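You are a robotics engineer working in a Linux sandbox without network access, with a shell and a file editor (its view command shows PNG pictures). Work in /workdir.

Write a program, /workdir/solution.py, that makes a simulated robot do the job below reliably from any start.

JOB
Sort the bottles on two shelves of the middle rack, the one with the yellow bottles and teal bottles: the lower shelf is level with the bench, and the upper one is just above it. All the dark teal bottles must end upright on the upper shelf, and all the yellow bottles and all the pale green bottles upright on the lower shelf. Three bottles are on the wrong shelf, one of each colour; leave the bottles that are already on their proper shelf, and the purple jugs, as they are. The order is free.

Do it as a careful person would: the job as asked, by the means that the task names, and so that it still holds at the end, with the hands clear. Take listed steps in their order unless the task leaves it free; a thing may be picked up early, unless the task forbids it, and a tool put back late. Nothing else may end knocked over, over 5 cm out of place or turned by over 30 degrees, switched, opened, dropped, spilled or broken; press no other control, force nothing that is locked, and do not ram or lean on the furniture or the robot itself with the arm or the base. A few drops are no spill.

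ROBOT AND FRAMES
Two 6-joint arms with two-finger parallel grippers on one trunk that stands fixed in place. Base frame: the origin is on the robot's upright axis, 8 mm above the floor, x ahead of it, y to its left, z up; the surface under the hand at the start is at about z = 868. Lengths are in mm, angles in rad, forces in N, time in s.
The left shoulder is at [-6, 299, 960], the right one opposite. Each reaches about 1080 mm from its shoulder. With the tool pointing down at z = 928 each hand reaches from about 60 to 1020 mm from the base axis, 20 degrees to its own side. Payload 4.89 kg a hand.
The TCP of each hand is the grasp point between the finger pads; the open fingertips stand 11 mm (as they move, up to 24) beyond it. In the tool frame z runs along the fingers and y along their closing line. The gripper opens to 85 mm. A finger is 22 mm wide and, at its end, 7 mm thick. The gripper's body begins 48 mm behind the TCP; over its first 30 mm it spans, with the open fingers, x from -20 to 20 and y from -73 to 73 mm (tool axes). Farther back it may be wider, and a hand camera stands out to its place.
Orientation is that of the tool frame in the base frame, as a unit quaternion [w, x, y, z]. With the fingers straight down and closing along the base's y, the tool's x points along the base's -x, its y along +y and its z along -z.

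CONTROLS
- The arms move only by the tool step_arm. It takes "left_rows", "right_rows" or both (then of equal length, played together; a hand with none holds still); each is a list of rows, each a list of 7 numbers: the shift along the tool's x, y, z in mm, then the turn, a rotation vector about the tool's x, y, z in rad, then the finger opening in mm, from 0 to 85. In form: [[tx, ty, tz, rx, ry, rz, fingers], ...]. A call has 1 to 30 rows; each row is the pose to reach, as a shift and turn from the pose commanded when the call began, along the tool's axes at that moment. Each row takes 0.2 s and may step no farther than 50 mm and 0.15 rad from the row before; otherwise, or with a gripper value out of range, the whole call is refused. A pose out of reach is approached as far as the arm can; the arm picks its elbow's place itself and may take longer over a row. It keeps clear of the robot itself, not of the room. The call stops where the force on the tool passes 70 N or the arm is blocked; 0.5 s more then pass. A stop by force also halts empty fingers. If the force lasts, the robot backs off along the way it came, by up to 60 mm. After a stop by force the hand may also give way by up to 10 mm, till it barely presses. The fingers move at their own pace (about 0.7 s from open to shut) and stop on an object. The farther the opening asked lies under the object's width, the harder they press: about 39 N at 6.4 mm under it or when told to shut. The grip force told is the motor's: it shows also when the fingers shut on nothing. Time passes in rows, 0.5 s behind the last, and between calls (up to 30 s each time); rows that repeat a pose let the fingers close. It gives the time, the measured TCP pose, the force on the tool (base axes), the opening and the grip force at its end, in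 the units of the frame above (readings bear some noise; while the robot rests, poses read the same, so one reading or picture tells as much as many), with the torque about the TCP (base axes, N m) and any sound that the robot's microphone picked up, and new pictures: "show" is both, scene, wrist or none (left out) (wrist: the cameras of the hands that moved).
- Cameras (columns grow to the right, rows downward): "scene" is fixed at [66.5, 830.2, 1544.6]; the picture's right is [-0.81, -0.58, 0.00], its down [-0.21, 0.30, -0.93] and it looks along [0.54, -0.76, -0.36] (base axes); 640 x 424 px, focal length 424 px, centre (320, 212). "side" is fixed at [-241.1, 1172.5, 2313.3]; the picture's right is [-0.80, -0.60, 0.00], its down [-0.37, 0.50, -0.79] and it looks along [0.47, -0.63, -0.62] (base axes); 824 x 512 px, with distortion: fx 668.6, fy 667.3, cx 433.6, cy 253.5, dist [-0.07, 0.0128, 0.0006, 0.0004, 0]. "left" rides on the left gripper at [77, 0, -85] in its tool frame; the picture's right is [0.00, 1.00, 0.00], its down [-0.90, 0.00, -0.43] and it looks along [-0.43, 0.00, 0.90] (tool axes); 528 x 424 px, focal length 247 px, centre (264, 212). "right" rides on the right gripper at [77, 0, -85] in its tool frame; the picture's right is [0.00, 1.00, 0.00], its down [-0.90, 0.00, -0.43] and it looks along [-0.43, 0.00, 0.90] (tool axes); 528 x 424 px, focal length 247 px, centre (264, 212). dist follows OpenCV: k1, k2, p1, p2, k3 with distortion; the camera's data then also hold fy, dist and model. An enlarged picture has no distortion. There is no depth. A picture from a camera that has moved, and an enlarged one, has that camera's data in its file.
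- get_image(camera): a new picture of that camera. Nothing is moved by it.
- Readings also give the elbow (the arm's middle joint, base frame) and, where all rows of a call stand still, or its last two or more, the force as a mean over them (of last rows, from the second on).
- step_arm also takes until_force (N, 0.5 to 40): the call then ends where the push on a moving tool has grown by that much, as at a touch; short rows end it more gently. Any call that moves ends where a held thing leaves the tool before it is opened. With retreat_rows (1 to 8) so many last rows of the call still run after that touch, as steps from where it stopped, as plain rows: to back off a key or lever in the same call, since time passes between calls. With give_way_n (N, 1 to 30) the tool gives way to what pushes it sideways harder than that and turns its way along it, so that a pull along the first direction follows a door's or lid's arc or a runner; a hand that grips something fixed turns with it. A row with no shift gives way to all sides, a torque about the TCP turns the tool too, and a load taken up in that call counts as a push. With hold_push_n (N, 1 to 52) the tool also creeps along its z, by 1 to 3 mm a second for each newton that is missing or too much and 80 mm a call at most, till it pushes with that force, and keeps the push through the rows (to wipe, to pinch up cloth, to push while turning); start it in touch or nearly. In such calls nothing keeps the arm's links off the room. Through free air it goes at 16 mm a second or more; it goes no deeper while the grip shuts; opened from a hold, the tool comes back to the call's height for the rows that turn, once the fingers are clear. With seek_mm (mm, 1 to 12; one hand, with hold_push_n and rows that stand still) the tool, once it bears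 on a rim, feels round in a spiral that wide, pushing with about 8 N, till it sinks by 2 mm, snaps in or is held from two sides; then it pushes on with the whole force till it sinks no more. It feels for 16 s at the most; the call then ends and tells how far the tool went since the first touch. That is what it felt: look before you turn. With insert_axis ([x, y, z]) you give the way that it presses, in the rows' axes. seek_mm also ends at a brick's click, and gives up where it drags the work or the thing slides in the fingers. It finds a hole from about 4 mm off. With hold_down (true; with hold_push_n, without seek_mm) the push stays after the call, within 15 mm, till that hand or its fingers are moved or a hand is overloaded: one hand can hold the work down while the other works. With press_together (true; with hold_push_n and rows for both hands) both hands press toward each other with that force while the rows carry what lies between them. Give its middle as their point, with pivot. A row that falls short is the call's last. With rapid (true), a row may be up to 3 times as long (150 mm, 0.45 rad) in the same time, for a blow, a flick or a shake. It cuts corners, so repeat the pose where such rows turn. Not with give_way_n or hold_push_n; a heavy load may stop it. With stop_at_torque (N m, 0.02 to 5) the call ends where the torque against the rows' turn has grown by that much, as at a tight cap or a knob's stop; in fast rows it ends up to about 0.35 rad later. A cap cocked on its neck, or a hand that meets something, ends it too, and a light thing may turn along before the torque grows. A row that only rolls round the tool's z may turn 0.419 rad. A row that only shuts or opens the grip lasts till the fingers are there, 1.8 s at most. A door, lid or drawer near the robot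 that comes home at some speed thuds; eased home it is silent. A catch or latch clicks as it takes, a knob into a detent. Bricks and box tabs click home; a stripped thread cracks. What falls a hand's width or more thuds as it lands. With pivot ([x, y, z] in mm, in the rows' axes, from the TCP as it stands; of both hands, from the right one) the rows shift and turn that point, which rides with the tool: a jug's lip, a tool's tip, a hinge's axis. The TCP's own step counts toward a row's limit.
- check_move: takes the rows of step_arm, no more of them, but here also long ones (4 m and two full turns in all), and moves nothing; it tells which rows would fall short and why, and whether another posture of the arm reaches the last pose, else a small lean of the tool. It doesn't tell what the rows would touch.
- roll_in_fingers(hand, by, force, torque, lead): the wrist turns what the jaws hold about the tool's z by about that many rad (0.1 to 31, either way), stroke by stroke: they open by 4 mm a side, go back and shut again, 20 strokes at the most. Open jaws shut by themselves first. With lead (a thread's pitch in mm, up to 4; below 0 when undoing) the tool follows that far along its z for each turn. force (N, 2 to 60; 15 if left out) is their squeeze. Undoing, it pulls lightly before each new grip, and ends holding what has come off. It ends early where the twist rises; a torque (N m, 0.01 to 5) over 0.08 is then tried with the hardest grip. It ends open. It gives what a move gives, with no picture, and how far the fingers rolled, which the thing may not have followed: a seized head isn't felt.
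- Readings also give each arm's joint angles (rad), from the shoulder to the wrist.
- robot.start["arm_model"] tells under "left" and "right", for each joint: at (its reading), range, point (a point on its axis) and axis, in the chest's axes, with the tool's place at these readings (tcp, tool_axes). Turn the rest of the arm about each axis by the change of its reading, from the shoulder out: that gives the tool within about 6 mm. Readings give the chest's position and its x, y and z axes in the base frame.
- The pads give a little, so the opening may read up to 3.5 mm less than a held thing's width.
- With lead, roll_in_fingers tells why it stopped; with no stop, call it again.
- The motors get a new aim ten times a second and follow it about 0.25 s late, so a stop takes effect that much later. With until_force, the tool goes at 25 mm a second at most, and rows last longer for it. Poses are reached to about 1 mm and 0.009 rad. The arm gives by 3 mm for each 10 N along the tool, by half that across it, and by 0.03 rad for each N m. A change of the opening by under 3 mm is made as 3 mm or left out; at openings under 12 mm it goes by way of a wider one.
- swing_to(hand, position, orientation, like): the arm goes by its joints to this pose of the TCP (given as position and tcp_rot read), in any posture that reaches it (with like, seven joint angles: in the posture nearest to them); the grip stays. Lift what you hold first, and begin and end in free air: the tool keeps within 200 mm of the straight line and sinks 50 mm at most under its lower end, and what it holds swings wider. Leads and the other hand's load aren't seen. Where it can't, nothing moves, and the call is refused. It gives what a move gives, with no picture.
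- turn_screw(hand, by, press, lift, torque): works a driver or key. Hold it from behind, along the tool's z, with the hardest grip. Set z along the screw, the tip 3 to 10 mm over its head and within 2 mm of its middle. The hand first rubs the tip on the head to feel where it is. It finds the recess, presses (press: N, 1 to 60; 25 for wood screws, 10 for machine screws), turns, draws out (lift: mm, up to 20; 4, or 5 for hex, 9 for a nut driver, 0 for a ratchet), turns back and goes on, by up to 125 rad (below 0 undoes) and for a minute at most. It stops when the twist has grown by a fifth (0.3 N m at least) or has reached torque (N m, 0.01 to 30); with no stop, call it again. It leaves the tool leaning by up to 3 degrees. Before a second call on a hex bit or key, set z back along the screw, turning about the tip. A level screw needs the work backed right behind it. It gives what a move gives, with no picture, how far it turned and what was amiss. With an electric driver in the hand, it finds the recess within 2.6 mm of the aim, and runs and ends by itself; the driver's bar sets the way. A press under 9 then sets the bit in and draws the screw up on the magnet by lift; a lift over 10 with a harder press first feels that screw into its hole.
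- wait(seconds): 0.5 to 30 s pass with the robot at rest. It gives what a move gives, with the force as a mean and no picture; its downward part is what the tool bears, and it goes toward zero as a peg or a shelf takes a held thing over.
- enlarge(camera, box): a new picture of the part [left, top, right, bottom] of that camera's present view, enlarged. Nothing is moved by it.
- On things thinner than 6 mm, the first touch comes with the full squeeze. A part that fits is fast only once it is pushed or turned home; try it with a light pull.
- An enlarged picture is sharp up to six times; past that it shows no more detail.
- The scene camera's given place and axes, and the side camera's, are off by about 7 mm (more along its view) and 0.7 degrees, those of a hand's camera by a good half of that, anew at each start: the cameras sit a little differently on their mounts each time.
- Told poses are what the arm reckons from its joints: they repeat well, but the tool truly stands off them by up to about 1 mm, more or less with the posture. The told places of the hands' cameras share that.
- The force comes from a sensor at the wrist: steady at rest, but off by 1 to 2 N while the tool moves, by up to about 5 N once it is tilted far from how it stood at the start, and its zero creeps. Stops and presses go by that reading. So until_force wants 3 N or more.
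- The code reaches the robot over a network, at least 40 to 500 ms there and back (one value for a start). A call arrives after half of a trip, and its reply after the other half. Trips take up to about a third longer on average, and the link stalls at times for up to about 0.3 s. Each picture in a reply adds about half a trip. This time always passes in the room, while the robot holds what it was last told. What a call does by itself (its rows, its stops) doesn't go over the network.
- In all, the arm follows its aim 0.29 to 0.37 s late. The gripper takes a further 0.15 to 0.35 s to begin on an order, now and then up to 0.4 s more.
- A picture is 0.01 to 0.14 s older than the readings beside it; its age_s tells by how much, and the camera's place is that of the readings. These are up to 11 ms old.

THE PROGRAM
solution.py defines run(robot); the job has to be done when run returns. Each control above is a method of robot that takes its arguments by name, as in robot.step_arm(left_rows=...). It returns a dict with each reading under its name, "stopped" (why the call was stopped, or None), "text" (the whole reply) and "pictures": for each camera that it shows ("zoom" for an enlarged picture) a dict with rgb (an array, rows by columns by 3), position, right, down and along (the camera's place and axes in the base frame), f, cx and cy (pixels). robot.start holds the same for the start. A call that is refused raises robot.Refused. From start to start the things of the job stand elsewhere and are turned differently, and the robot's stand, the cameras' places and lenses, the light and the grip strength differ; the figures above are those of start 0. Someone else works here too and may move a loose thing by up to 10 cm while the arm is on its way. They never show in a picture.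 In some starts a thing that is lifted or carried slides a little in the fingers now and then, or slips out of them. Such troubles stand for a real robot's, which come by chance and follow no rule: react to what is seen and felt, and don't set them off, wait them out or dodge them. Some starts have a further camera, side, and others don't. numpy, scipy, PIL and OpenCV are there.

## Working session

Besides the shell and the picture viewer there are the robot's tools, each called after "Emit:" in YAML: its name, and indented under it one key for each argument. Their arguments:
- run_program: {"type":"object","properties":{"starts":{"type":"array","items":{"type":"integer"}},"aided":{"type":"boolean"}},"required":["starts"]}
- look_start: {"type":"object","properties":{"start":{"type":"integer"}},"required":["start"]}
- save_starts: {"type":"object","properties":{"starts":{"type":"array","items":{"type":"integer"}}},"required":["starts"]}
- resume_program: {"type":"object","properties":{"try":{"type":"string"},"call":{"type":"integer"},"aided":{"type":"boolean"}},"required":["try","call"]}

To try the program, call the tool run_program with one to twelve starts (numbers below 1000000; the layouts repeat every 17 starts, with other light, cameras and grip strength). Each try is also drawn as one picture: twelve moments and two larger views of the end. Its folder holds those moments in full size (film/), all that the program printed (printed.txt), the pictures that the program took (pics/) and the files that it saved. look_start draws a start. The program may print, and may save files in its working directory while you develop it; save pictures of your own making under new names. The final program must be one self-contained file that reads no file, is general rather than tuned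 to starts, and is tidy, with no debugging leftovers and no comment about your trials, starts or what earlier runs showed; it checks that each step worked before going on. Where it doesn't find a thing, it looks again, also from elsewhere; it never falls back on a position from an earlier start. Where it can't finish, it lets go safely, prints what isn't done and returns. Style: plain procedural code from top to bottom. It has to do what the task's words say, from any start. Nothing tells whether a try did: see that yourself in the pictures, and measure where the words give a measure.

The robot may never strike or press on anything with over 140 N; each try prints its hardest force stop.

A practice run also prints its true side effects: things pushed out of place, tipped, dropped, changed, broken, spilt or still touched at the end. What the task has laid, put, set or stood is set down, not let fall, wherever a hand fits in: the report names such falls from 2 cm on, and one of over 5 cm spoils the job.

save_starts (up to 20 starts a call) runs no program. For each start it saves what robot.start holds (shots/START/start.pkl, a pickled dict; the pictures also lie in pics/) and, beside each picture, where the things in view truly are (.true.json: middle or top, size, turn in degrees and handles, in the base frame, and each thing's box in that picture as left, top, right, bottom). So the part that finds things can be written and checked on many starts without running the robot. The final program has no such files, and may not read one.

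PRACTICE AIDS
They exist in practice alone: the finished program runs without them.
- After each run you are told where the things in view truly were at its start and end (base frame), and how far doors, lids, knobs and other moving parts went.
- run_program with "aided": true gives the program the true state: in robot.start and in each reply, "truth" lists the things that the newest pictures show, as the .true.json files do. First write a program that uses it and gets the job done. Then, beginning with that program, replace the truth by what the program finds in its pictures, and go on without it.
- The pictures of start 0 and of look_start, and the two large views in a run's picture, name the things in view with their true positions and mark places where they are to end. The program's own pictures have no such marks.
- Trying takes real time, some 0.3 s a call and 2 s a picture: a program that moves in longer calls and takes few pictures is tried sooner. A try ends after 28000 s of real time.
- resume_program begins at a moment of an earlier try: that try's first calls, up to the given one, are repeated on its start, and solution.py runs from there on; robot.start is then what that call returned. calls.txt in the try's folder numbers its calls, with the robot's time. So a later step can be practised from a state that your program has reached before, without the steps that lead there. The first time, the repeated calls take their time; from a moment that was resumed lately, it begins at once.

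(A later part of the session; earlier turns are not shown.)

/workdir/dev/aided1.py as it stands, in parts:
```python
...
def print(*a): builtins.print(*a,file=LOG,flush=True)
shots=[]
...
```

```bash
cd /workdir; f(){ sed 's/stopped in row.*as far along as the tool got/STOP/; s/\[.stopped in row.*//; s/ None / /; s/\.0\([],]\)/\1/g' runs/006_start$1/log.txt | cut -c1-230; }; for s in 3 4; do echo == $s; f $s | awk '/pre teal/{b=""} /pre yellow/{printf "%s",b; exit} {b=b $0 "\n"}' | grep -v -e ^open -e ^back -e ^in.[0-9]; done; for s in 5 9 16; do echo == $s; f $s | awk '/pre teal/{p=1} /pre yellow/{exit} p' | head -9; done; grep MOVED runs/006*/log.txt | cut -c1-400
```

```text
== 3
pre teal 97.4 [709.9, 81.1, 973.5] F [-3.1, -0.3, 0.3] w 85.2 0.0 ([803, 117, 961], -154, 0) []
shut 101.8 [802.1, 117.2, 973.4] F [-4, 0.2, 0.8] w 47.1 26.8 ([804, 117, 961], -157, 0) []
lift 103.3 [803.5, 116.7, 992.9] F [-2.1, -0.8, 0.8] w 45.6 21.5 ([805, 117, 961], -160, 0) []
out 105.4 [636.5, 53.4, 992.8] F [-1.3, 0.6, 3.2] w 45.6 27.4 ([639, 54, 961], -160, 0) []
over 109.1 [617.8, -153.5, 1371.3] F [-2, -1.7, -4.8] w 45.3 26.9 ([619, -154, 1334], 175, 1) []
MOVE left [ 783.08788492 -167.76534603 1372.        ] [-134.4   11.8   -1.6] None
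insert 110.7 [648.7, -156, 1370.4] F [-2.6, -0.7, -5] w 45.3 26.9 ([650, -156, 1334], 174, 1) []
MOVE left [ 783.08788492 -167.76534603 1339.        ] [-98.7  14.5  17.5] None
down 118.4 [684.4, -153.3, 1356.5] F [-3.6, -1, -3.7] w 45.3 26.2 ([680, -153, 1321], 174, 12) []
MOVE right [ 608.75835338   72.9275879  1392.        ] [ -2.5 -21.4  -0.1] None
== 4
pre teal 114.0 [676.8, 101.5, 986.2] F [1, -0.4, -1.1] w 85.1 0.0 ([768, 142, 976], -149, 0) []
shut 119.0 [767.5, 142.3, 987.3] F [0.3, -1.1, -1.4] w 46.7 38.4 ([769, 142, 976], -154, 0) []
lift 120.8 [768.7, 141.6, 1006.5] F [1.3, -0.3, -7.4] w 46.4 37.3 ([770, 142, 995], -154, 0) []
out 123.4 [607.6, 71.2, 1007.9] F [1.4, -0.5, -7.4] w 45.6 41.7 ([608, 71, 990], -156, 1) []
over 127.4 [600.3, -131.2, 1386.5] F [1, 0.1, -7.9] w 45.6 41.2 ([600, -132, 1369], 178, 0) []
MOVE left [ 765.42818643 -137.98408156 1386.        ] [-119.5    5.8   -1.2] None
insert 129.4 [645.9, -132.2, 1384.8] F [0.9, 0.2, -7.2] w 45.6 41.7 ([646, -133, 1367], 178, 1) []
MOVE left [ 765.42818643 -137.98408156 1353.        ] [-77.5   9.1  15.1] None
down 138.4 [687.9, -128.9, 1368.1] F [1.2, 0.2, -6.7] w 45.6 41.9 ([688, -129, 1350], 177, 2) []
== 5
pre teal 76.0 [661.7, 116.8, 974.7] F [0, 0.5, -0.3] w 85.3 0.2 ([752, 159, 964], -155, 0) []
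in 77.8 [751.9, 159.6, 974.8] F [0.1, 0.4, 0] w 85.3 0.1 ([752, 159, 964], -155, 0) []
shut 79.5 [751.7, 158.5, 974.4] F [0.7, 0.1, 0.2] w 46.7 33.8 ([752, 158, 964], -155, 0) []
lift 80.8 [752.4, 158.2, 995] F [0.5, 0.2, -6.4] w 46.7 34.4 ([752, 158, 984], -155, 1) []
out 82.8 [598.5, 87.8, 995] F [0.8, 0.6, -5.5] w 46.4 33.5 ([598, 87, 979], -155, 1) []
over 86.2 [606.8, -115.1, 1372.7] F [0.9, 0.7, -6.2] w 46.4 32.8 ([606, -115, 1357], -178, 1) []
MOVE left [ 770.71009584 -107.90626731 1374.        ] [-101.3   -3.5   -1.5] None
insert 87.7 [669.4, -111.4, 1372.5] F [0.5, 0.4, -5.9] w 46.4 32.4 ([668, -111, 1356], -178, 1) []
MOVE left [ 770.71009584 -107.90626731 1341.        ] [-72.2   0.7  18.9] None
== 9
pre teal 69.9 [703.1, 96.9, 978.5] F [1.6, -1.2, 0.7] w 85.3 0.1 ([801, 118, 966], -168, 0) []
in 71.9 [801, 118.4, 977.1] F [1.1, -1.5, 0.6] w 85.3 0.1 ([801, 118, 966], -168, 0) []
shut 74.0 [801.2, 118.1, 978.4] F [2.9, -1.2, 0.7] w 46.8 29.0 ([801, 118, 966], -168, 0) []
lift 75.3 [800.8, 118.1, 997.6] F [1.7, -1, -5.2] w 46.8 29.6 ([801, 118, 986], -169, 0) []
MOVE left [636.47733195  83.02962736 998.        ] [-0.1 -0.2  0.4] stopped in row 6 (left hand): the held thing left the tool; the commanded pose is now the measured one
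out 77.3 stopped in row 6 (left hand): the held thing left the tool; the commanded pose is now the measured one [636.4, 82.8, 998.4] F [1.5, -1, 1.2] w 0.0 17.3 ([762, 110, 968], -177, 3) 
MOVE left [ 627.52869997 -173.2256646  1377.        ] [ -0.9  12.3 -16.5] None
over 81.0 [626.6, -160.9, 1360.5] F [1.3, -1, 0.9] w 0.0 22.5 ([781, 152, 1340], -95, 0) []
MOVE left [ 792.42818643 -178.98408156 1377.        ] [-157.2   18.5  -16.3] None
== 16
pre teal 74.5 [818.7, 53.9, 1055.8] F [-0.9, -3.2, 9.9] w 85.1 0.0 ([906, -14, 966], -92, 0) []
MOVE right [ 906.72241958    6.68739012 1057.        ] [-80.7  42.2  -0.8] None
in 76.3 [826, 48.9, 1056.2] F [-0.5, -2.8, 10] w 85.1 0.1 ([906, -14, 966], -92, 0) []
MOVE right [ 906.72241958    6.68739012 1057.        ] [-71.2  36.6  -0.9] None
shut 77.8 [835.5, 43.3, 1056.1] F [-0.5, -2.7, 9.9] w 0.0 33.1 ([906, -14, 966], -92, 0) []
MOVE right [ 906.72241958    6.68739012 1065.        ] [-60.9  29.2  -7.7] None
lift 79.0 [845.8, 35.9, 1057.3] F [-0.9, -3.1, 9.8] w 0.0 34.1 ([906, -14, 966], -92, 0) []
turn 81.6 [906, 7.2, 1065.3] F [2.2, -5.3, 8.9] w 0.0 34.0 ([932, -14, 967], -92, 16) []
down 83.2 [907.2, 6.1, 1052.3] F [2.3, -5.4, 9.3] w 0.0 33.7 ([1005, -51, 897], -137, 91) []
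```

```bash
cd /workdir; cat > dev/slides.py <<'E'
import pickle,glob,numpy as np,sys
from scipy.spatial.transform import Rotation as Rot
N={'yellow':'bathroom cleaner bottle','teal':'toilet cleaner bottle','green':'bleach bottle'}
for f in sorted(sum([glob.glob(a+'/shots.pkl') for a in sys.argv[1:]],[])):
    sh=pickle.load(open(f,'rb')); print(f)
    for k,n in N.items():
        t0=[t for t in sh[0]['truth'] if t['name']==n][0]; s=''; first=True
        for x in sh:
            if x['kind']!=k: continue
            t=[t for t in x['truth'] if t['name']==n][0]
            if x['tag']=='in' and first:
                first=False; d=np.linalg.norm(np.subtract(t['centre'],t0['centre']))
                if d>1: s+='MOVED %d '%d
            if x['tag'] in('in','lift','carry'):
                w,*v=x['rot']; d=Rot.from_quat([*v,w]).inv().apply(np.subtract(t['centre'],x['tcp']))
                if x['tag']=='in': d0=d; s+=' |'
                else: s+=' %d,%d'%(round(d[0]-d0[0]),round(d[2]-d0[2]))
        print('   ',k,s)
E
python3 dev/slides.py runs/005* runs/006*; python3 - <<'E'
import pickle,numpy as np,cv2
sh=pickle.load(open('/workdir/runs/006_start9/shots.pkl','rb'))
ims=[x['pic']['rgb'] for x in sh if x['kind']=='teal'][2:6]+[x['pic']['rgb'] for x in sh if x['kind']in('green','yellow') and x['tag']=='carry'][::3]
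cv2.imwrite('/tmp/m.png',np.vstack([np.hstack(ims[:3]),np.hstack(ims[3:6])])[...,::-1])
E
```

```text
runs/005_start0/shots.pkl
    yellow  | -1,-1 -6,-2 -14,-5 -15,-10
    teal  | -1,3 | -1,0 | -1,0 -6,0 -17,-3 -18,-3
    green  | -1,1 -2,1 -2,2 -1,1
runs/005_start1/shots.pkl
    yellow  | -2,2 -2,2 -2,1 -1,2
    teal  | 1,-1 | 0,1 -4,-1 -4,0 -4,-1
    green  | 0,2 0,3 0,3 0,3
runs/006_start10/shots.pkl
    yellow  | 1,2 0,1 0,2 0,1
    teal  | -1,1 -1,1 0,0 -1,0
    green  | -1,2 0,2 0,1 -1,2
runs/006_start12/shots.pkl
    yellow  | 0,1 -4,-2 -11,-7 -11,-7
    teal  | -1,1 | -18,4 -17,4 -23,2 -23,2
    green  | -1,2 0,1 -2,2 -1,1
runs/006_start14/shots.pkl
    yellow  | 0,1 -1,0 0,0 0,0
    teal  | 1,1 1,2 1,2 0,2
    green  | 0,1 -1,1 -1,1 0,1
runs/006_start16/shots.pkl
    yellow  | 3,-15 2,-13 371,-1 372,-169
    teal  | -2,-25
    green  | 0,0 -1,1 0,0 0,1
runs/006_start2/shots.pkl
    yellow  | 1,-1 1,0 1,0 1,0
    teal  | 1,-1 | 0,1 1,0 -2,0 -3,0
    green  | -2,2 -2,2 -2,1 -2,2
runs/006_start3/shots.pkl
    yellow  | 0,-3 0,-2 0,-3 0,-2
    teal  | -1,1 | -20,2 -20,3 -25,2 -24,2
    green  | 0,1 1,0 1,1 2,0
runs/006_start4/shots.pkl
    yellow  | 0,-3 0,-2 0,-3 0,-3
    teal  | 0,2 | 0,1 -7,0 -6,0 -7,0
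    green  | -1,1 -1,2 -2,2 -1,2
runs/006_start5/shots.pkl
    yellow  | 1,-2 1,-2 1,-3 0,-2
    teal  | 0,0 -5,-1 -5,-1 -6,-1
    green  | -5,0 -6,-1 -3,-1 -3,0
runs/006_start6/shots.pkl
    yellow  | -1,-1 -1,-1 -2,-1 -2,-1
    teal  | 0,1 | 0,1 -4,0 -6,0 -9,-1
    green  | 0,2 0,2 0,1 0,1
runs/006_start7/shots.pkl
    yellow  | 0,0 0,0 0,-1 0,-1
    teal  | 0,-1 | 0,0 1,0 1,2 1,2
    green  | -1,1 -1,1 -2,1 -1,1
runs/006_start8/shots.pkl
    yellow  | -1,1 -1,1 -1,2 -1,1
    teal  | 0,0 -1,0 0,0 0,0
    green  | -1,1 0,1 0,1 0,1
runs/006_start9/shots.pkl
    yellow  | 1,0 0,-1 -4,-1 -3,-10
    teal  | 0,0 -20,128 -383,124 -385,111
    green  | 1,0 0,1 0,0 1,1
```

View /tmp/m.png

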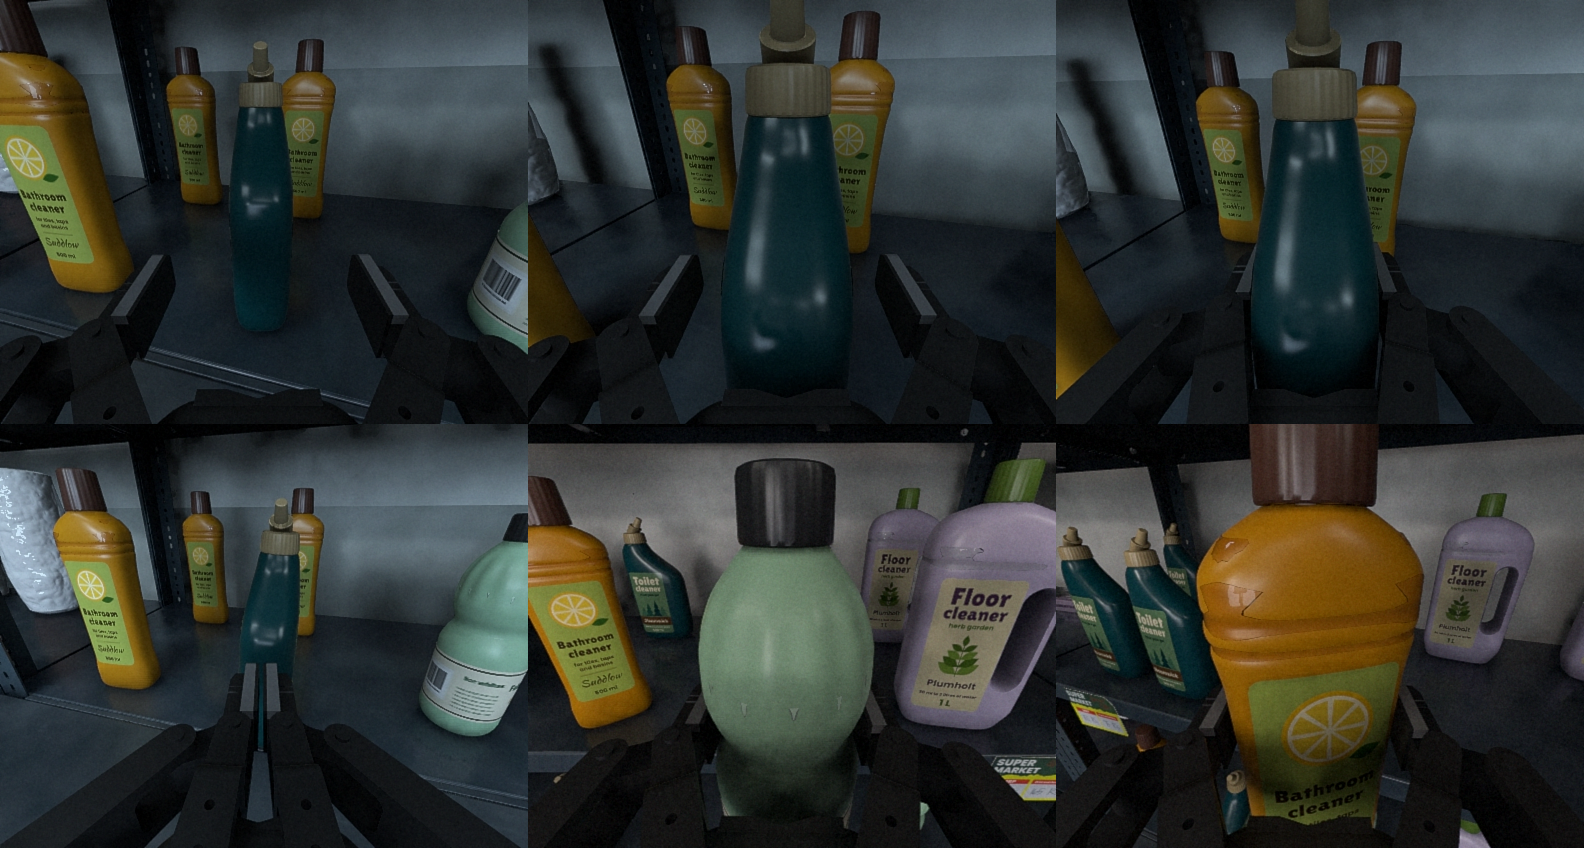

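```bash
cd /workdir; cat > dev/col.py <<'E'
import pickle,glob,numpy as np,cv2
fs=sorted(glob.glob('runs/00[56]*/shots.pkl'))
def feat(rgb):
    g=np.log(cv2.GaussianBlur(rgb.astype('f4'),(0,0),1.0)+6)
    f=np.dstack([g[...,0]-g[...,1],g[...,2]-g[...,1],g[...,1]])
    return f-np.median(f.reshape(-1,3),0)
rows=[]
for f,i in zip([fs[k] for k in (2,4,6,9,11,13)],(1,2,5,6,1,2)):
    x=pickle.load(open(f,'rb'))[i]; rgb=x['pic']['rgb']; F=feat(rgb)
    v=np.dstack([F[...,0],0*F[...,0],F[...,1]]); v-=v.mean(2,keepdims=True)
    rows.append(np.vstack([rgb[:320],np.clip(128+v*420,0,255).astype('u1')[:320]]))
cv2.imwrite('/tmp/m.png',np.vstack([np.hstack(rows[:3]),np.hstack(rows[3:])])[...,::-1])
E
python3 dev/col.py; python3 -c "import matplotlib, sklearn"
```

```text
Traceback (most recent call last):
  File "<string>", line 1, in <module>
    import matplotlib, sklearn
ModuleNotFoundError: No module named 'matplotlib'
```

View /tmp/m.png

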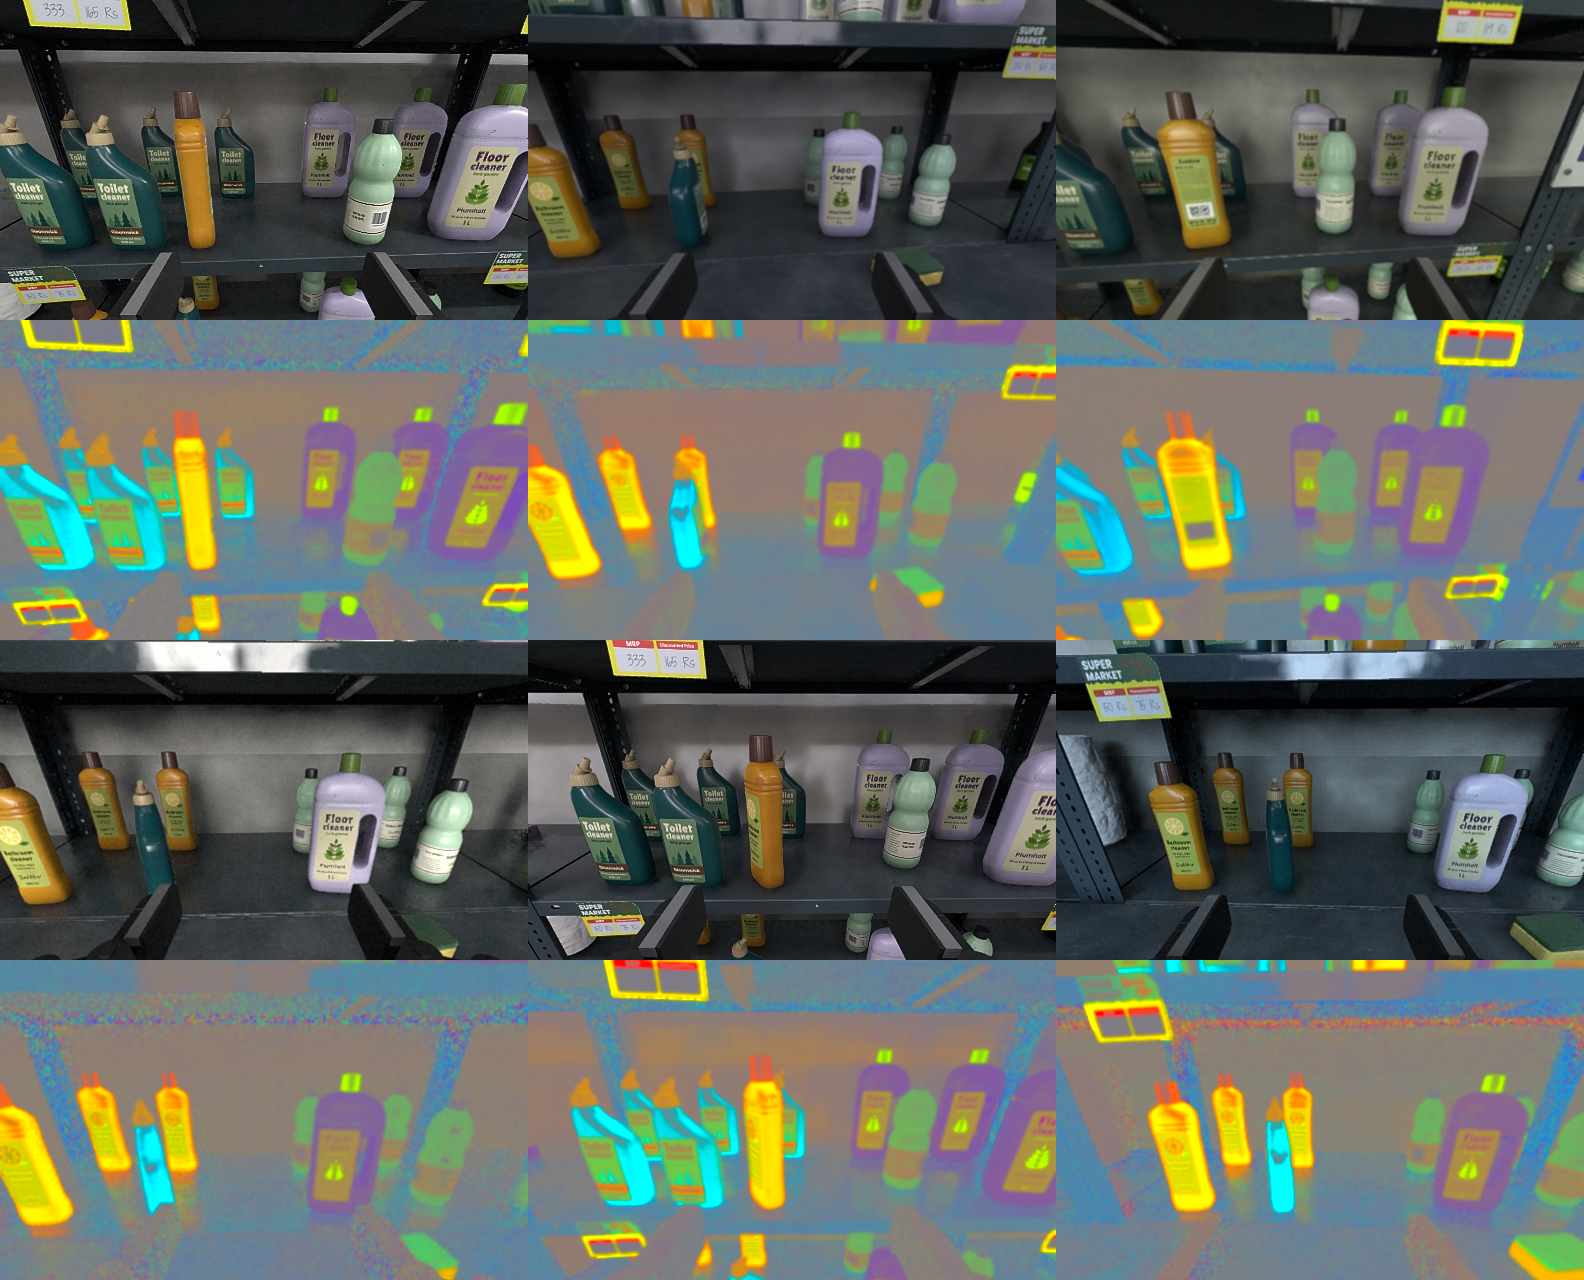

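```bash
cd /workdir; cat > dev/stats.py <<'E'
import pickle,glob,numpy as np,cv2,collections
fs=sorted(glob.glob('runs/00[56]*/shots.pkl'))
def feat(rgb):
    g=np.log(cv2.GaussianBlur(rgb.astype('f4'),(0,0),1.0)+6)
    r,gg,b=g.transpose(2,0,1)
    f=np.dstack([r-(gg+b)/2,.866*(gg-b),g.max(2)])
    return f-np.median(f.reshape(-1,3),0)
def proj(P,X):
    d=X-P['position']; z=d@P['along']
    return np.stack([P['cx']+P['f']*(d@P['right'])/z,P['cy']+P['f']*(d@P['down'])/z],-1)
parts={'bathroom cleaner bottle':[('yellow',0,175,195,14),('yellowlow',0,5,20,14),('ylabel',0,50,150,14),('brown',0,218,235,8)],
'toilet cleaner bottle':[('teal',18,138,165,10),('teal_l',0,10,110,17),('beige',21,180,185,8)],
'bleach bottle':[('green',0,90,165,20),('white',0,25,65,22),('black',0,193,199,6)]}
D=collections.defaultdict(list); allp=[]
for f in fs:
    for x in pickle.load(open(f,'rb')):
        if x['tag'] not in('survey','close'): continue
        P=x['pic']; F=feat(P['rgb']); allp.append(F[:250:3,::3].reshape(-1,3))
        for n,ps in parts.items():
            t=[t for t in x['truth'] if t['name']==n][0]
            if t['tilt'] or not 150<P['position'][2]-t['foot_top_z'][0]<320: continue
            a=np.radians(t['yaw'])
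            for name,off,z0,z1,w in ps:
                X=np.array([*t['centre'][:2],t['foot_top_z'][0]])-off*np.array([np.cos(a),np.sin(a),0])+np.c_[np.zeros(60),np.random.uniform(-w,w,60),np.random.uniform(z0,z1,60)]
                u=proj(P,X).astype(int); u=u[(u>0).all(1)&(u[:,0]<528)&(u[:,1]<250)]
                D[name].append(F[u[:,1],u[:,0]])
for k,v in D.items():
    v=np.vstack(v); h=np.degrees(np.arctan2(v[:,1],v[:,0])); h=(h+40)%360-40; s=np.hypot(v[:,0],v[:,1]); q=[3,15,50,85,97]
    print(k,'hue',np.percentile(h,q).round(),'sat',np.percentile(s,q).round(2),'L',np.percentile(v[:,2],q).round(2))
v=np.vstack(allp); out=[]
for lo,hi in ((-9,-.4),(-.4,.6),(.6,9)):
    w=v[(v[:,2]>lo)&(v[:,2]<hi)]; h=np.degrees(np.arctan2(w[:,1],w[:,0]))%360; s=np.sqrt(np.hypot(w[:,0],w[:,1]))
    H=np.histogram2d(s,h,[150,360],[[0,1.5],[0,360]])[0]; im=cv2.resize(cv2.applyColorMap((np.log1p(H)/np.log1p(H.max())*255).astype('u1'),cv2.COLORMAP_TURBO),(1080,300))
    for a in range(0,360,20): cv2.putText(im,'|%d'%a,(a*3,295),0,.35,(255,255,255))
    for a in (.05,.1,.15,.2,.3,.4,.6,.8,1.2,1.6): cv2.putText(im,'_%g'%a,(1040,int(a**.5*200)),0,.35,(255,255,255))
    out.append(im)
cv2.imwrite('/tmp/m.png',np.vstack(out))
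E
python3 dev/stats.py
```

```text
yellow hue [35. 40. 44. 48. 50.] sat [0.58 0.82 1.23 1.58 2.02] L [0.68 0.86 1.01 1.18 1.28]
yellowlow hue [44. 45. 47. 50. 52.] sat [1.16 1.33 1.55 2.   2.42] L [0.44 0.7  0.89 1.05 1.15]
ylabel hue [44. 46. 53. 63. 65.] sat [0.08 0.6  0.76 1.49 2.06] L [0.45 0.69 0.89 1.06 1.26]
brown hue [ 6. 10. 14. 18. 22.] sat [0.14 0.19 0.27 0.37 0.45] L [-0.01  0.16  0.4   0.64  0.87]
green hue [104. 110. 118. 127. 130.] sat [0.12 0.14 0.16 0.18 0.2 ] L [0.61 0.79 0.97 1.14 1.25]
white hue [  8.  37.  44.  53. 101.] sat [0.03 0.1  0.13 0.15 0.18] L [0.53 0.78 1.   1.18 1.3 ]
black hue [-33.  -9. 109. 288. 312.] sat [0.01 0.01 0.03 0.05 0.14] L [-0.66 -0.32  0.08  0.44  0.65]
teal hue [175. 182. 185. 189. 193.] sat [0.09 0.2  0.49 0.87 1.1 ] L [-0.15  0.03  0.26  0.51  0.75]
teal_l hue [ 37.  80. 175. 185. 189.] sat [0.15 0.22 0.44 1.11 1.3 ] L [-0.35 -0.1   0.19  0.68  0.97]
beige hue [34. 36. 39. 43. 50.] sat [0.22 0.28 0.34 0.4  0.44] L [0.27 0.67 0.86 1.02 1.14]
```

View /tmp/m.png

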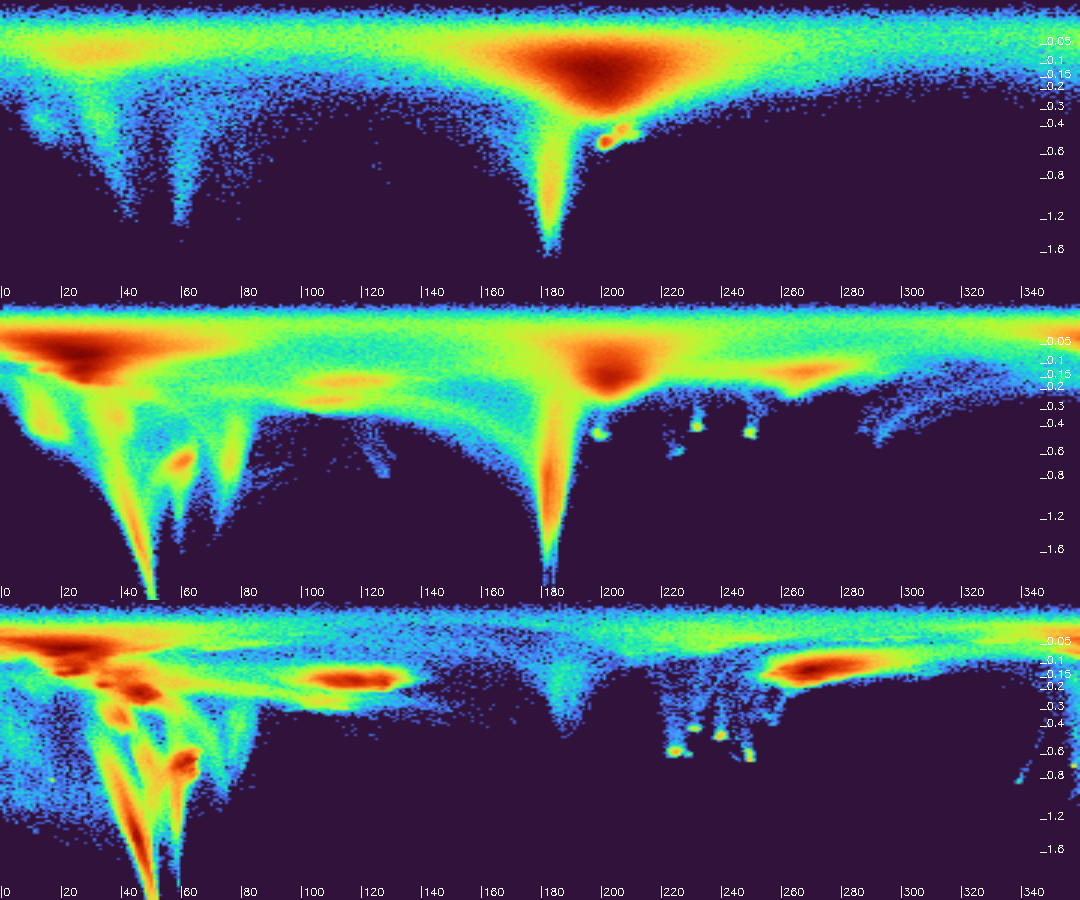

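```bash
mkdir -p /workdir/src; cd /workdir; cat > src/a_head.py <<'E'
"""Sorts the bottles of the middle rack: teal ones up, yellow and pale green ones down.

The hands work level, with their cameras on top. Bottles are found by fitting their outlines
to colour-classified pictures taken from several places. Lengths are in mm, angles in rad.
"""
import cv2
import numpy as np
from scipy.spatial.transform import Rotation

UP = np.array([0.0, 0.0, 1.0])
SIDE = {"left": 1, "right": -1}

LOWER, UPPER = 0, 1
PROPER_SHELF = {"green": LOWER, "yellow": LOWER, "teal": UPPER}
ROUGH_BENCH_Z = 873.0
SHELF_PITCH = 374.0
SHELF_LIP = 35.0
E
cat > src/b_see.py <<'E'

# ---------------------------------------------------------------- what the things look like

GREY, UNSEEN, DARK, WHITE, BROWN, BEIGE, YELLOW, LIME, LEAF, MINT, SHEEN, TEAL, PURPLE = range(13)

# Colour, and its ranges of hue (degrees), saturation and brightness, as logs against the room's grey.
COLOUR_RULES = [
    (DARK, (0, 360), (0.0, 0.12), (-9.0, 0.1)),
    (WHITE, (25, 75), (0.07, 0.33), (0.6, 9.0)),
    (BROWN, (0, 27), (0.19, 0.8), (-0.8, 9.0)),
    (BEIGE, (27, 54), (0.24, 0.55), (0.0, 9.0)),
    (YELLOW, (27, 54), (0.55, 9.0), (0.0, 9.0)),
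    (LIME, (54, 68), (0.35, 9.0), (-0.2, 9.0)),
    (LEAF, (68, 88), (0.3, 9.0), (-0.6, 9.0)),
    (MINT, (88, 152), (0.09, 0.4), (0.1, 9.0)),
    (SHEEN, (152, 196), (0.17, 0.4), (-0.6, 9.0)),
    (TEAL, (160, 195), (0.36, 9.0), (-1.0, 9.0)),
    (PURPLE, (243, 315), (0.06, 0.32), (0.2, 9.0)),
]

# How much a colour speaks for a part of a thing; other colours speak against it.
PART_COLOURS = {
    "yellow": {YELLOW: 1, LIME: 1, BEIGE: 0},
    "brown cap": {BROWN: 1.5, BEIGE: 0},
    "teal": {TEAL: 1, SHEEN: 0},
    "teal label": {TEAL: 1, SHEEN: 0, MINT: 0.6, LEAF: 0, BROWN: 0, WHITE: -0.3, BEIGE: -0.3},
    "beige cap": {BEIGE: 1.5, WHITE: -0.3},
    "green": {MINT: 1},
    "white label": {WHITE: 0.5, MINT: 0, BEIGE: 0, GREY: -0.4, DARK: -0.6},
    "black cap": {DARK: 0.3, GREY: 0},
    "purple": {PURPLE: 1},
    "purple label": {PURPLE: 1, WHITE: 0, BEIGE: 0, LIME: 0, LEAF: 0, GREY: -0.5, DARK: -0.5},
    "green cap": {LEAF: 1.5, LIME: 0.5},
}
PARTS = [None, *PART_COLOURS]
GAIN = np.array([[0 if part is None or colour == UNSEEN else PART_COLOURS[part].get(colour, -1)
                  for colour in range(PURPLE + 1)] for part in PARTS], np.float32)

# Cross sections from the foot up: height, shift along the long side, half length, half
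# thickness, and the part that ends there.
SECTIONS = {
    "yellow": [(0, 0, 32, 18, None), (8, 0, 37.5, 23, "yellow"), (55, 0, 34, 21.5, "yellow"),
               (130, 0, 34, 21.5, "yellow"), (172, 0, 37, 22.5, "yellow"), (193, 0, 35.5, 21.5, "yellow"),
               (208, 0, 20, 18.5, "yellow"), (209, 0, 18, 18, "brown cap"), (243, 0, 16, 16, "brown cap")],
    "teal": [(0, 0, 37, 18, None), (8, 0, 42, 22.5, "teal label"), (70, 0, 46.5, 24.5, "teal label"),
             (120, 2, 45, 22.5, "teal label"), (150, 15.5, 31, 19, "teal"), (162, 21, 23, 17.5, "teal"),
             (174, 21, 16.5, 16.5, "teal"), (190, 21, 16, 16, "beige cap"), (191, 21, 10, 9, "beige cap"),
             (212, 7, 5, 5, "beige cap")],
    "green": [(0, 0, 29, 29, None), (7, 0, 35, 35, "green"), (22, 0, 35, 35, "green"),
              (81, 0, 35, 35, "white label"), (98, 0, 34.5, 34.5, "green"), (114, 0, 29, 29, "green"),
              (133, 0, 34, 34, "green"), (156, 0, 32.5, 32.5, "green"), (173, 0, 26, 26, "green"),
              (186, 0, 15, 15, "green"), (206, 0, 14.5, 14.5, "black cap")],
    "jug": [(0, 0, 48, 23, None), (22, 0, 58.5, 29, "purple"), (170, 0, 58.5, 29, "purple label"),
            (198, 0, 56, 28, "purple"), (215, 4, 42, 23, "purple"), (226, 6, 16.5, 16.5, "purple"),
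            (253, 6, 16, 16, "green cap")],
}


def ring(height, shift, length, thickness):
    """Points round a cross section: a circle, or a rounded oblong where the section is flat."""
    angle = np.linspace(0, 2 * np.pi, 24, endpoint=False)
    unit = np.c_[np.cos(angle), np.sin(angle)]
    unit = np.sign(unit) * np.abs(unit) ** max(0.66, thickness / length)
    return np.c_[shift + length * unit[:, 0], thickness * unit[:, 1], np.full(len(angle), height)]


RINGS = {kind: np.array([ring(*section[:4]) for section in sections]) for kind, sections in SECTIONS.items()}


# ---------------------------------------------------------------- geometry

def turned(yaw, pitch=0.0, roll=0.0):
    return Rotation.from_euler("ZYX", [yaw, pitch, roll]).as_matrix()


def heading(yaw):
    return np.array([np.cos(yaw), np.sin(yaw), 0.0])


def wrapped(angle, period=2 * np.pi):
    return (angle + period / 2) % period - period / 2


def apart(a, b):
    """Distance between two points, as seen from above."""
    return float(np.hypot(a[0] - b[0], a[1] - b[1]))


def yaw_of(thing):
    return float(np.arctan2(thing["axes"][1, 0], thing["axes"][0, 0]))


def surface_points(thing):
    return RINGS[thing["kind"]] @ thing["axes"].T + thing["foot"]


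# ---------------------------------------------------------------- reading pictures

# Outline of one half of the open gripper in its own camera, in focal lengths from the picture's centre.
GRIPPER_OUTLINE = np.array([[0, 0.66], [0.44, 0.66], [0.44, 0.48], [0.33, 0.36], [0.33, 0.14], [0.47, 0.14],
                            [0.65, 0.39], [2, 0.46], [2, 2], [0, 2]])


def make_view(picture, hidden_by=()):
    """A hand camera's picture with each pixel's colour named, leaving out the gripper and what it holds."""
    view = {"position": np.array(picture["position"], float), "f": picture["f"],
            "axes": np.array([picture["right"], picture["down"], picture["along"]], float),
            "centre": np.array([picture["cx"], picture["cy"]]) - 0.5,
            "colours": np.full(picture["rgb"].shape[:2], GREY, np.uint8)}
    view = without(view, hidden_by, 25)
    colours = view["colours"]
    seen = colours != UNSEEN
    red, green, blue = cv2.split(np.log(cv2.GaussianBlur(picture["rgb"].astype(np.float32), (0, 0), 0.9) + 6))
    channels = red - (green + blue) / 2, 0.866 * (green - blue), np.maximum(np.maximum(red, green), blue)
    warm, fresh, bright = (channel - np.median(channel[seen]) for channel in channels)
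    measures = np.degrees(np.arctan2(fresh, warm)) % 360, np.hypot(warm, fresh), bright
    for colour, *ranges in COLOUR_RULES:
        fits = [(value >= low) & (value <= high) for value, (low, high) in zip(measures, ranges)]
        colours[np.all(fits, axis=0) & seen] = colour
    for side in (1, -1):
        cv2.fillPoly(colours, [np.int32(GRIPPER_OUTLINE * [side, 1] * view["f"] + view["centre"])], UNSEEN)
    view["bright"] = bright
    return view


def project(view, points):
    local = (points - view["position"]) @ view["axes"].T
    return local[..., :2] / np.maximum(local[..., 2:], 10.0) * view["f"] + view["centre"]


def sample(image, pixels, outside):
    column, row = np.rint(pixels[..., 0]).astype(int), np.rint(pixels[..., 1]).astype(int)
    height, width = image.shape
    inside = (column >= 0) & (column < width) & (row >= 0) & (row < height)
    return np.where(inside, image[row.clip(0, height - 1), column.clip(0, width - 1)], outside)


def draw(view, thing):
    """The window of the picture that the thing covers, and which of its parts shows at each pixel."""
    pixels = project(view, surface_points(thing))
    size = view["colours"].shape[::-1]
    low = np.clip(np.floor(pixels.min(axis=(0, 1))), 0, size).astype(int)
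    high = np.clip(np.ceil(pixels.max(axis=(0, 1))) + 1, 0, size).astype(int)
    parts = np.zeros((high - low)[::-1], np.uint8)
    if parts.size:
        corners = np.int32((pixels - low) * 16)
        for index, section in enumerate(SECTIONS[thing["kind"]][1:]):
            hull = cv2.convexHull(corners[index:index + 2].reshape(-1, 2))
            cv2.fillConvexPoly(parts, hull, PARTS.index(section[4]), cv2.LINE_8, 4)
    return (slice(low[1], high[1]), slice(low[0], high[0])), parts


def without(view, things, margin=3):
    """The view with these things' pixels left out."""
    covered = np.zeros_like(view["colours"])
    for thing in things:
        window, parts = draw(view, thing)
        covered[window] |= parts
    covered = cv2.dilate(covered, np.ones((margin, margin), np.uint8))
    return {**view, "colours": np.where(covered > 0, UNSEEN, view["colours"]).astype(np.uint8)}


def evidence(views, thing):
    """For each view, the pixels that speak for the thing less those against it, and the pixels seen of it."""
    counts = []
    for view in views:
        window, parts = draw(view, thing)
        colours = view["colours"][window]
        counts.append((GAIN[parts, colours].sum(), np.count_nonzero((parts > 0) & (colours != UNSEEN))))
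    return np.array(counts, float).T


def climb(score, steps, halvings):
    """Pattern search from zero along the given steps; returns the best offset and its score."""
    steps = np.array(steps, float)
    best = np.zeros(steps.shape[1])
    most = score(best)
    for _ in range(halvings):
        for _ in range(8):
            before = most
            for step in steps:
                for trial in (best + step, best - step):
                    value = score(trial)
                    if value > most:
                        best, most = trial, value
                        break
            if most == before:
                break
        steps = steps / 2
    return best, most


def rated(views, thing):
    """The thing with its match (1 is perfect) and the area in mm^2 that supports it in an average view."""
    support, seen = evidence(views, thing)
    middle = thing["foot"] + 100 * thing["axes"][:, 2]
    pixel = np.array([(middle - view["position"]) @ view["axes"][2] / view["f"] for view in views])
    return {**thing, "match": support.sum() / max(seen.sum(), 1), "area": np.mean(support * pixel ** 2)}


def fit_standing(views, guess, halvings=4, free_height=True):
    """The place and turn near the guess at which an upright thing best fits the views."""
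    def moved(thing, offset):
        return {**thing, "foot": thing["foot"] + offset[:3], "axes": turned(yaw_of(thing) + offset[3])}

    def improved(thing, scale, rounds):
        offset, most = climb(lambda o: evidence(views, moved(thing, o))[0].sum(), np.array(steps) * scale, rounds)
        return most, moved(thing, offset)

    ray = guess["foot"] + 100 * UP - np.mean([view["position"] for view in views], axis=0)
    ray = ray / np.linalg.norm(ray) * [1, 1, free_height]
    steps = [[-8 * ray[1], 8 * ray[0], 0, 0], [*(20 * ray), 0]]
    if free_height:
        steps.append([0, 0, 6, 0])
    if guess["kind"] != "green":
        steps.append([0, 0, 0, 0.3])
    starts = {"green": [0], "jug": [0, 1.57], "yellow": [0, 0.8, 1.57, 2.4], "teal": np.arange(6) * 1.05}
    rough = [improved(moved(guess, np.array([0, 0, 0, yaw])), 1, 2) for yaw in starts[guess["kind"]]]
    best = max(rough, key=lambda pair: pair[0])[1]
    return rated(views, improved(best, 0.5, halvings - 1)[1])


def cutout(kind, yaw):
    """Points spread evenly over a thing's outline as it faces the robot, and the part at each."""
    sections = SECTIONS[kind]
    heights = [section[0] for section in sections]
    across = (RINGS[kind] @ turned(yaw).T)[..., 1]
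    points, parts = [], []
    for count, z in enumerate(np.arange(6, heights[-1], 14)):
        low, high = np.interp(z, heights, across.min(axis=1)), np.interp(z, heights, across.max(axis=1))
        for y in np.arange(-72 + 9 * (count % 2), 72, 18):
            if low < y < high:
                points.append([0, y, z])
                parts.append(PARTS.index(sections[np.searchsorted(heights, z)][4]))
    return np.array(points, np.float32), np.array(parts)


def find_standing(views, z, kinds, low, high, known=()):
    """All things of these kinds that stand at about height z between two corners, the clearest first."""
    grid = np.mgrid[low[0]:high[0]:18, low[1]:high[1]:12].reshape(2, -1).T
    grid = np.c_[grid, np.full(len(grid), z)]
    yaws = {"green": [0], "jug": [1.57], "yellow": [0, 1.57], "teal": [0, 1.57, -1.57]}
    searches = [{"kind": kind, "yaw": yaw, "feet": grid, "cutout": cutout(kind, yaw)}
                for kind in kinds for yaw in yaws[kind]]
    views = [without(view, known) for view in views]
    found = []
    for _ in range(30):
        most, guess = 5.0, None
        for search in searches:
            points, parts = search["cutout"]
            points = search["feet"][:, None] + points
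            scores = np.mean([GAIN[parts, sample(view["colours"], project(view, points), UNSEEN)].sum(axis=1)
                              for view in views], axis=0)
            if scores.size and scores.max() > most:
                most = scores.max()
                guess = {"kind": search["kind"], "foot": search["feet"][scores.argmax()],
                         "axes": turned(search["yaw"])}
            search["feet"] = search["feet"][scores > -0.3 * len(parts)]
        if guess is None:
            break
        thing = fit_standing(views, guess, 3)
        if thing["match"] > 0.35 and thing["area"] > 1000 and abs(thing["foot"][2] - z) < 30:
            found.append(thing)
            views = [without(view, [thing]) for view in views]
        for search in searches:
            if search["kind"] == guess["kind"]:
                search["feet"] = search["feet"][np.linalg.norm(search["feet"] - guess["foot"], axis=1) > 40]
    return found
E
cat > dev/common.py <<'E'
import pickle,glob,numpy as np,cv2,sys,time
exec(open('/workdir/src/a_head.py').read()); exec(open('/workdir/src/b_see.py').read())
np.set_printoptions(suppress=True,linewidth=200,precision=1)
N={'yellow':'bathroom cleaner bottle','teal':'toilet cleaner bottle','green':'bleach bottle'}
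def rackof(truth):
    sh=[t for t in truth if 'third' in t['name'] and 'centre' in t['name']][0]
    a=np.radians(sh['yaw']+90); Rr=turned(a); return sh['top']+Rr@[-183.5,0,0],Rr,a
def true_thing(truth,k):
    t=[t for t in truth if t['name']==N[k]][0]
    return dict(kind=k,foot=np.array([*t['centre'][:2],t['foot_top_z'][0]]),axes=turned(np.radians(t['yaw']+180)),tilt=t['tilt'])
PAL=np.array([[110,110,110],[0,0,60],[50,50,50],[240,240,220],[140,60,40],[220,180,130],[255,170,0],[200,230,0],[60,160,0],[120,240,160],[60,130,140],[0,220,255],[170,100,255]],'u1')
def overlay(rgb,view,things):
    im=rgb.copy()
    for t in things:
        w,p=draw(view,t); m=np.zeros(im.shape[:2],'u1'); m[w]=p>0
        cv2.drawContours(im,cv2.findContours(m,0,1)[0],-1,(255,0,0),1)
    return im
E
cat > dev/t_survey.py <<'E'
exec(open('/workdir/dev/common.py').read())
for f in sorted(sum([glob.glob(a+'/shots.pkl') for a in sys.argv[1:]],[])):
    sh=[x for x in pickle.load(open(f,'rb')) if x['tag']=='survey']; O,Rr,a=rackof(sh[0]['truth']); ims=[]
    for lv in (0,1):
        xs=[x for x in sh if (x['tcp'][2]>1300)==lv]; t=time.time()
        V=[make_view(x['pic']) for x in xs]
        T=find_standing(V,873+374*lv,SECTIONS,(600,-720),(1250,650))
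        print(f[5:-10],lv,'%.1fs'%(time.time()-t),' '.join('%s(%d,%d,%d %.2f %d)'%(t['kind'][0],*(Rr.T@(t['foot']-O)-[0,0,374*lv]),t['match'],t['area']/1000) for t in sorted(T,key=lambda t:(t['kind'],round((Rr.T@(t['foot']-O))[1],-1)))))
        ims.append(np.hstack([overlay(xs[0]['pic']['rgb'],V[0],T),overlay(PAL[V[1]['colours']],V[1],T),overlay(xs[3-lv]['pic']['rgb'],V[3-lv],T)])[:330])
    cv2.imwrite('/tmp/m.png',np.vstack(ims)[...,::-1])
E
python3 dev/t_survey.py runs/005* runs/006_start{16,2,9}
```

```text
005_start0 0 1.4s g(108,-383,0 0.68 7) g(297,-370,-1 0.51 3) g(269,-142,1 0.46 4) j(86,-173,-1 0.49 13) t(84,184,-3 0.44 5) y(291,199,0 0.48 8) y(281,378,1 0.60 9) y(51,385,0 0.98 14)
005_start0 1 1.9s g(74,-160,1 0.64 7) j(63,-355,0 0.51 9) j(282,-143,1 0.37 8) t(49,239,-1 0.46 7) t(55,368,1 0.50 6) y(58,66,1 0.91 13)
005_start1 0 1.4s g(108,-380,-3 0.59 2) g(289,-365,-3 0.59 1) g(243,-136,4 0.40 5) j(70,-167,-1 0.44 9) t(77,165,2 0.55 6) y(261,194,3 0.48 7) y(39,383,3 0.95 16) y(266,376,3 0.86 11)
005_start1 1 1.7s g(132,-152,4 0.54 6) j(39,-332,0 0.47 4) t(35,238,2 0.37 5) t(42,366,3 0.42 6) y(17,62,2 0.78 12)
006_start16 0 1.2s g(106,-369,3 0.60 6) g(300,-362,-3 0.60 3) g(259,-139,0 0.52 5) j(72,-160,1 0.43 12) t(75,164,1 0.37 5) y(266,196,2 0.82 8) y(284,382,1 0.84 11) y(50,387,4 0.97 17)
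006_start16 1 2.4s g(139,-151,3 0.62 9) j(58,-342,0 0.46 9) t(44,241,1 0.41 6) t(54,371,1 0.49 7) y(85,122,3 0.93 16)
006_start2 0 1.3s g(105,-379,-4 0.68 10) g(281,-363,-2 0.66 5) g(258,-139,-5 0.49 3) j(72,-167,-3 0.49 14) t(62,168,-3 0.69 5) y(277,198,-2 0.63 11) y(286,381,-4 0.83 12) y(56,391,-6 0.93 5)
006_start2 1 1.8s g(87,-162,-2 0.65 9) j(51,-346,-2 0.51 13) j(270,-141,-5 0.39 8) t(41,238,-2 0.47 5) t(46,366,-2 0.57 3) y(49,70,-2 0.78 12)
006_start9 0 1.3s g(92,-373,3 0.65 6) g(276,-364,0 0.60 4) g(257,-139,3 0.50 5) j(72,-166,-1 0.44 12) t(65,207,-1 0.71 6) y(285,197,-1 0.67 11) y(284,380,2 0.56 8) y(57,390,-1 0.94 14)
006_start9 1 2.2s g(83,-163,1 0.59 7) j(50,-346,-2 0.46 8) t(49,241,-1 0.46 7) t(55,369,0 0.48 5) t(259,416,-1 0.39 2) y(52,46,0 0.90 15)
```

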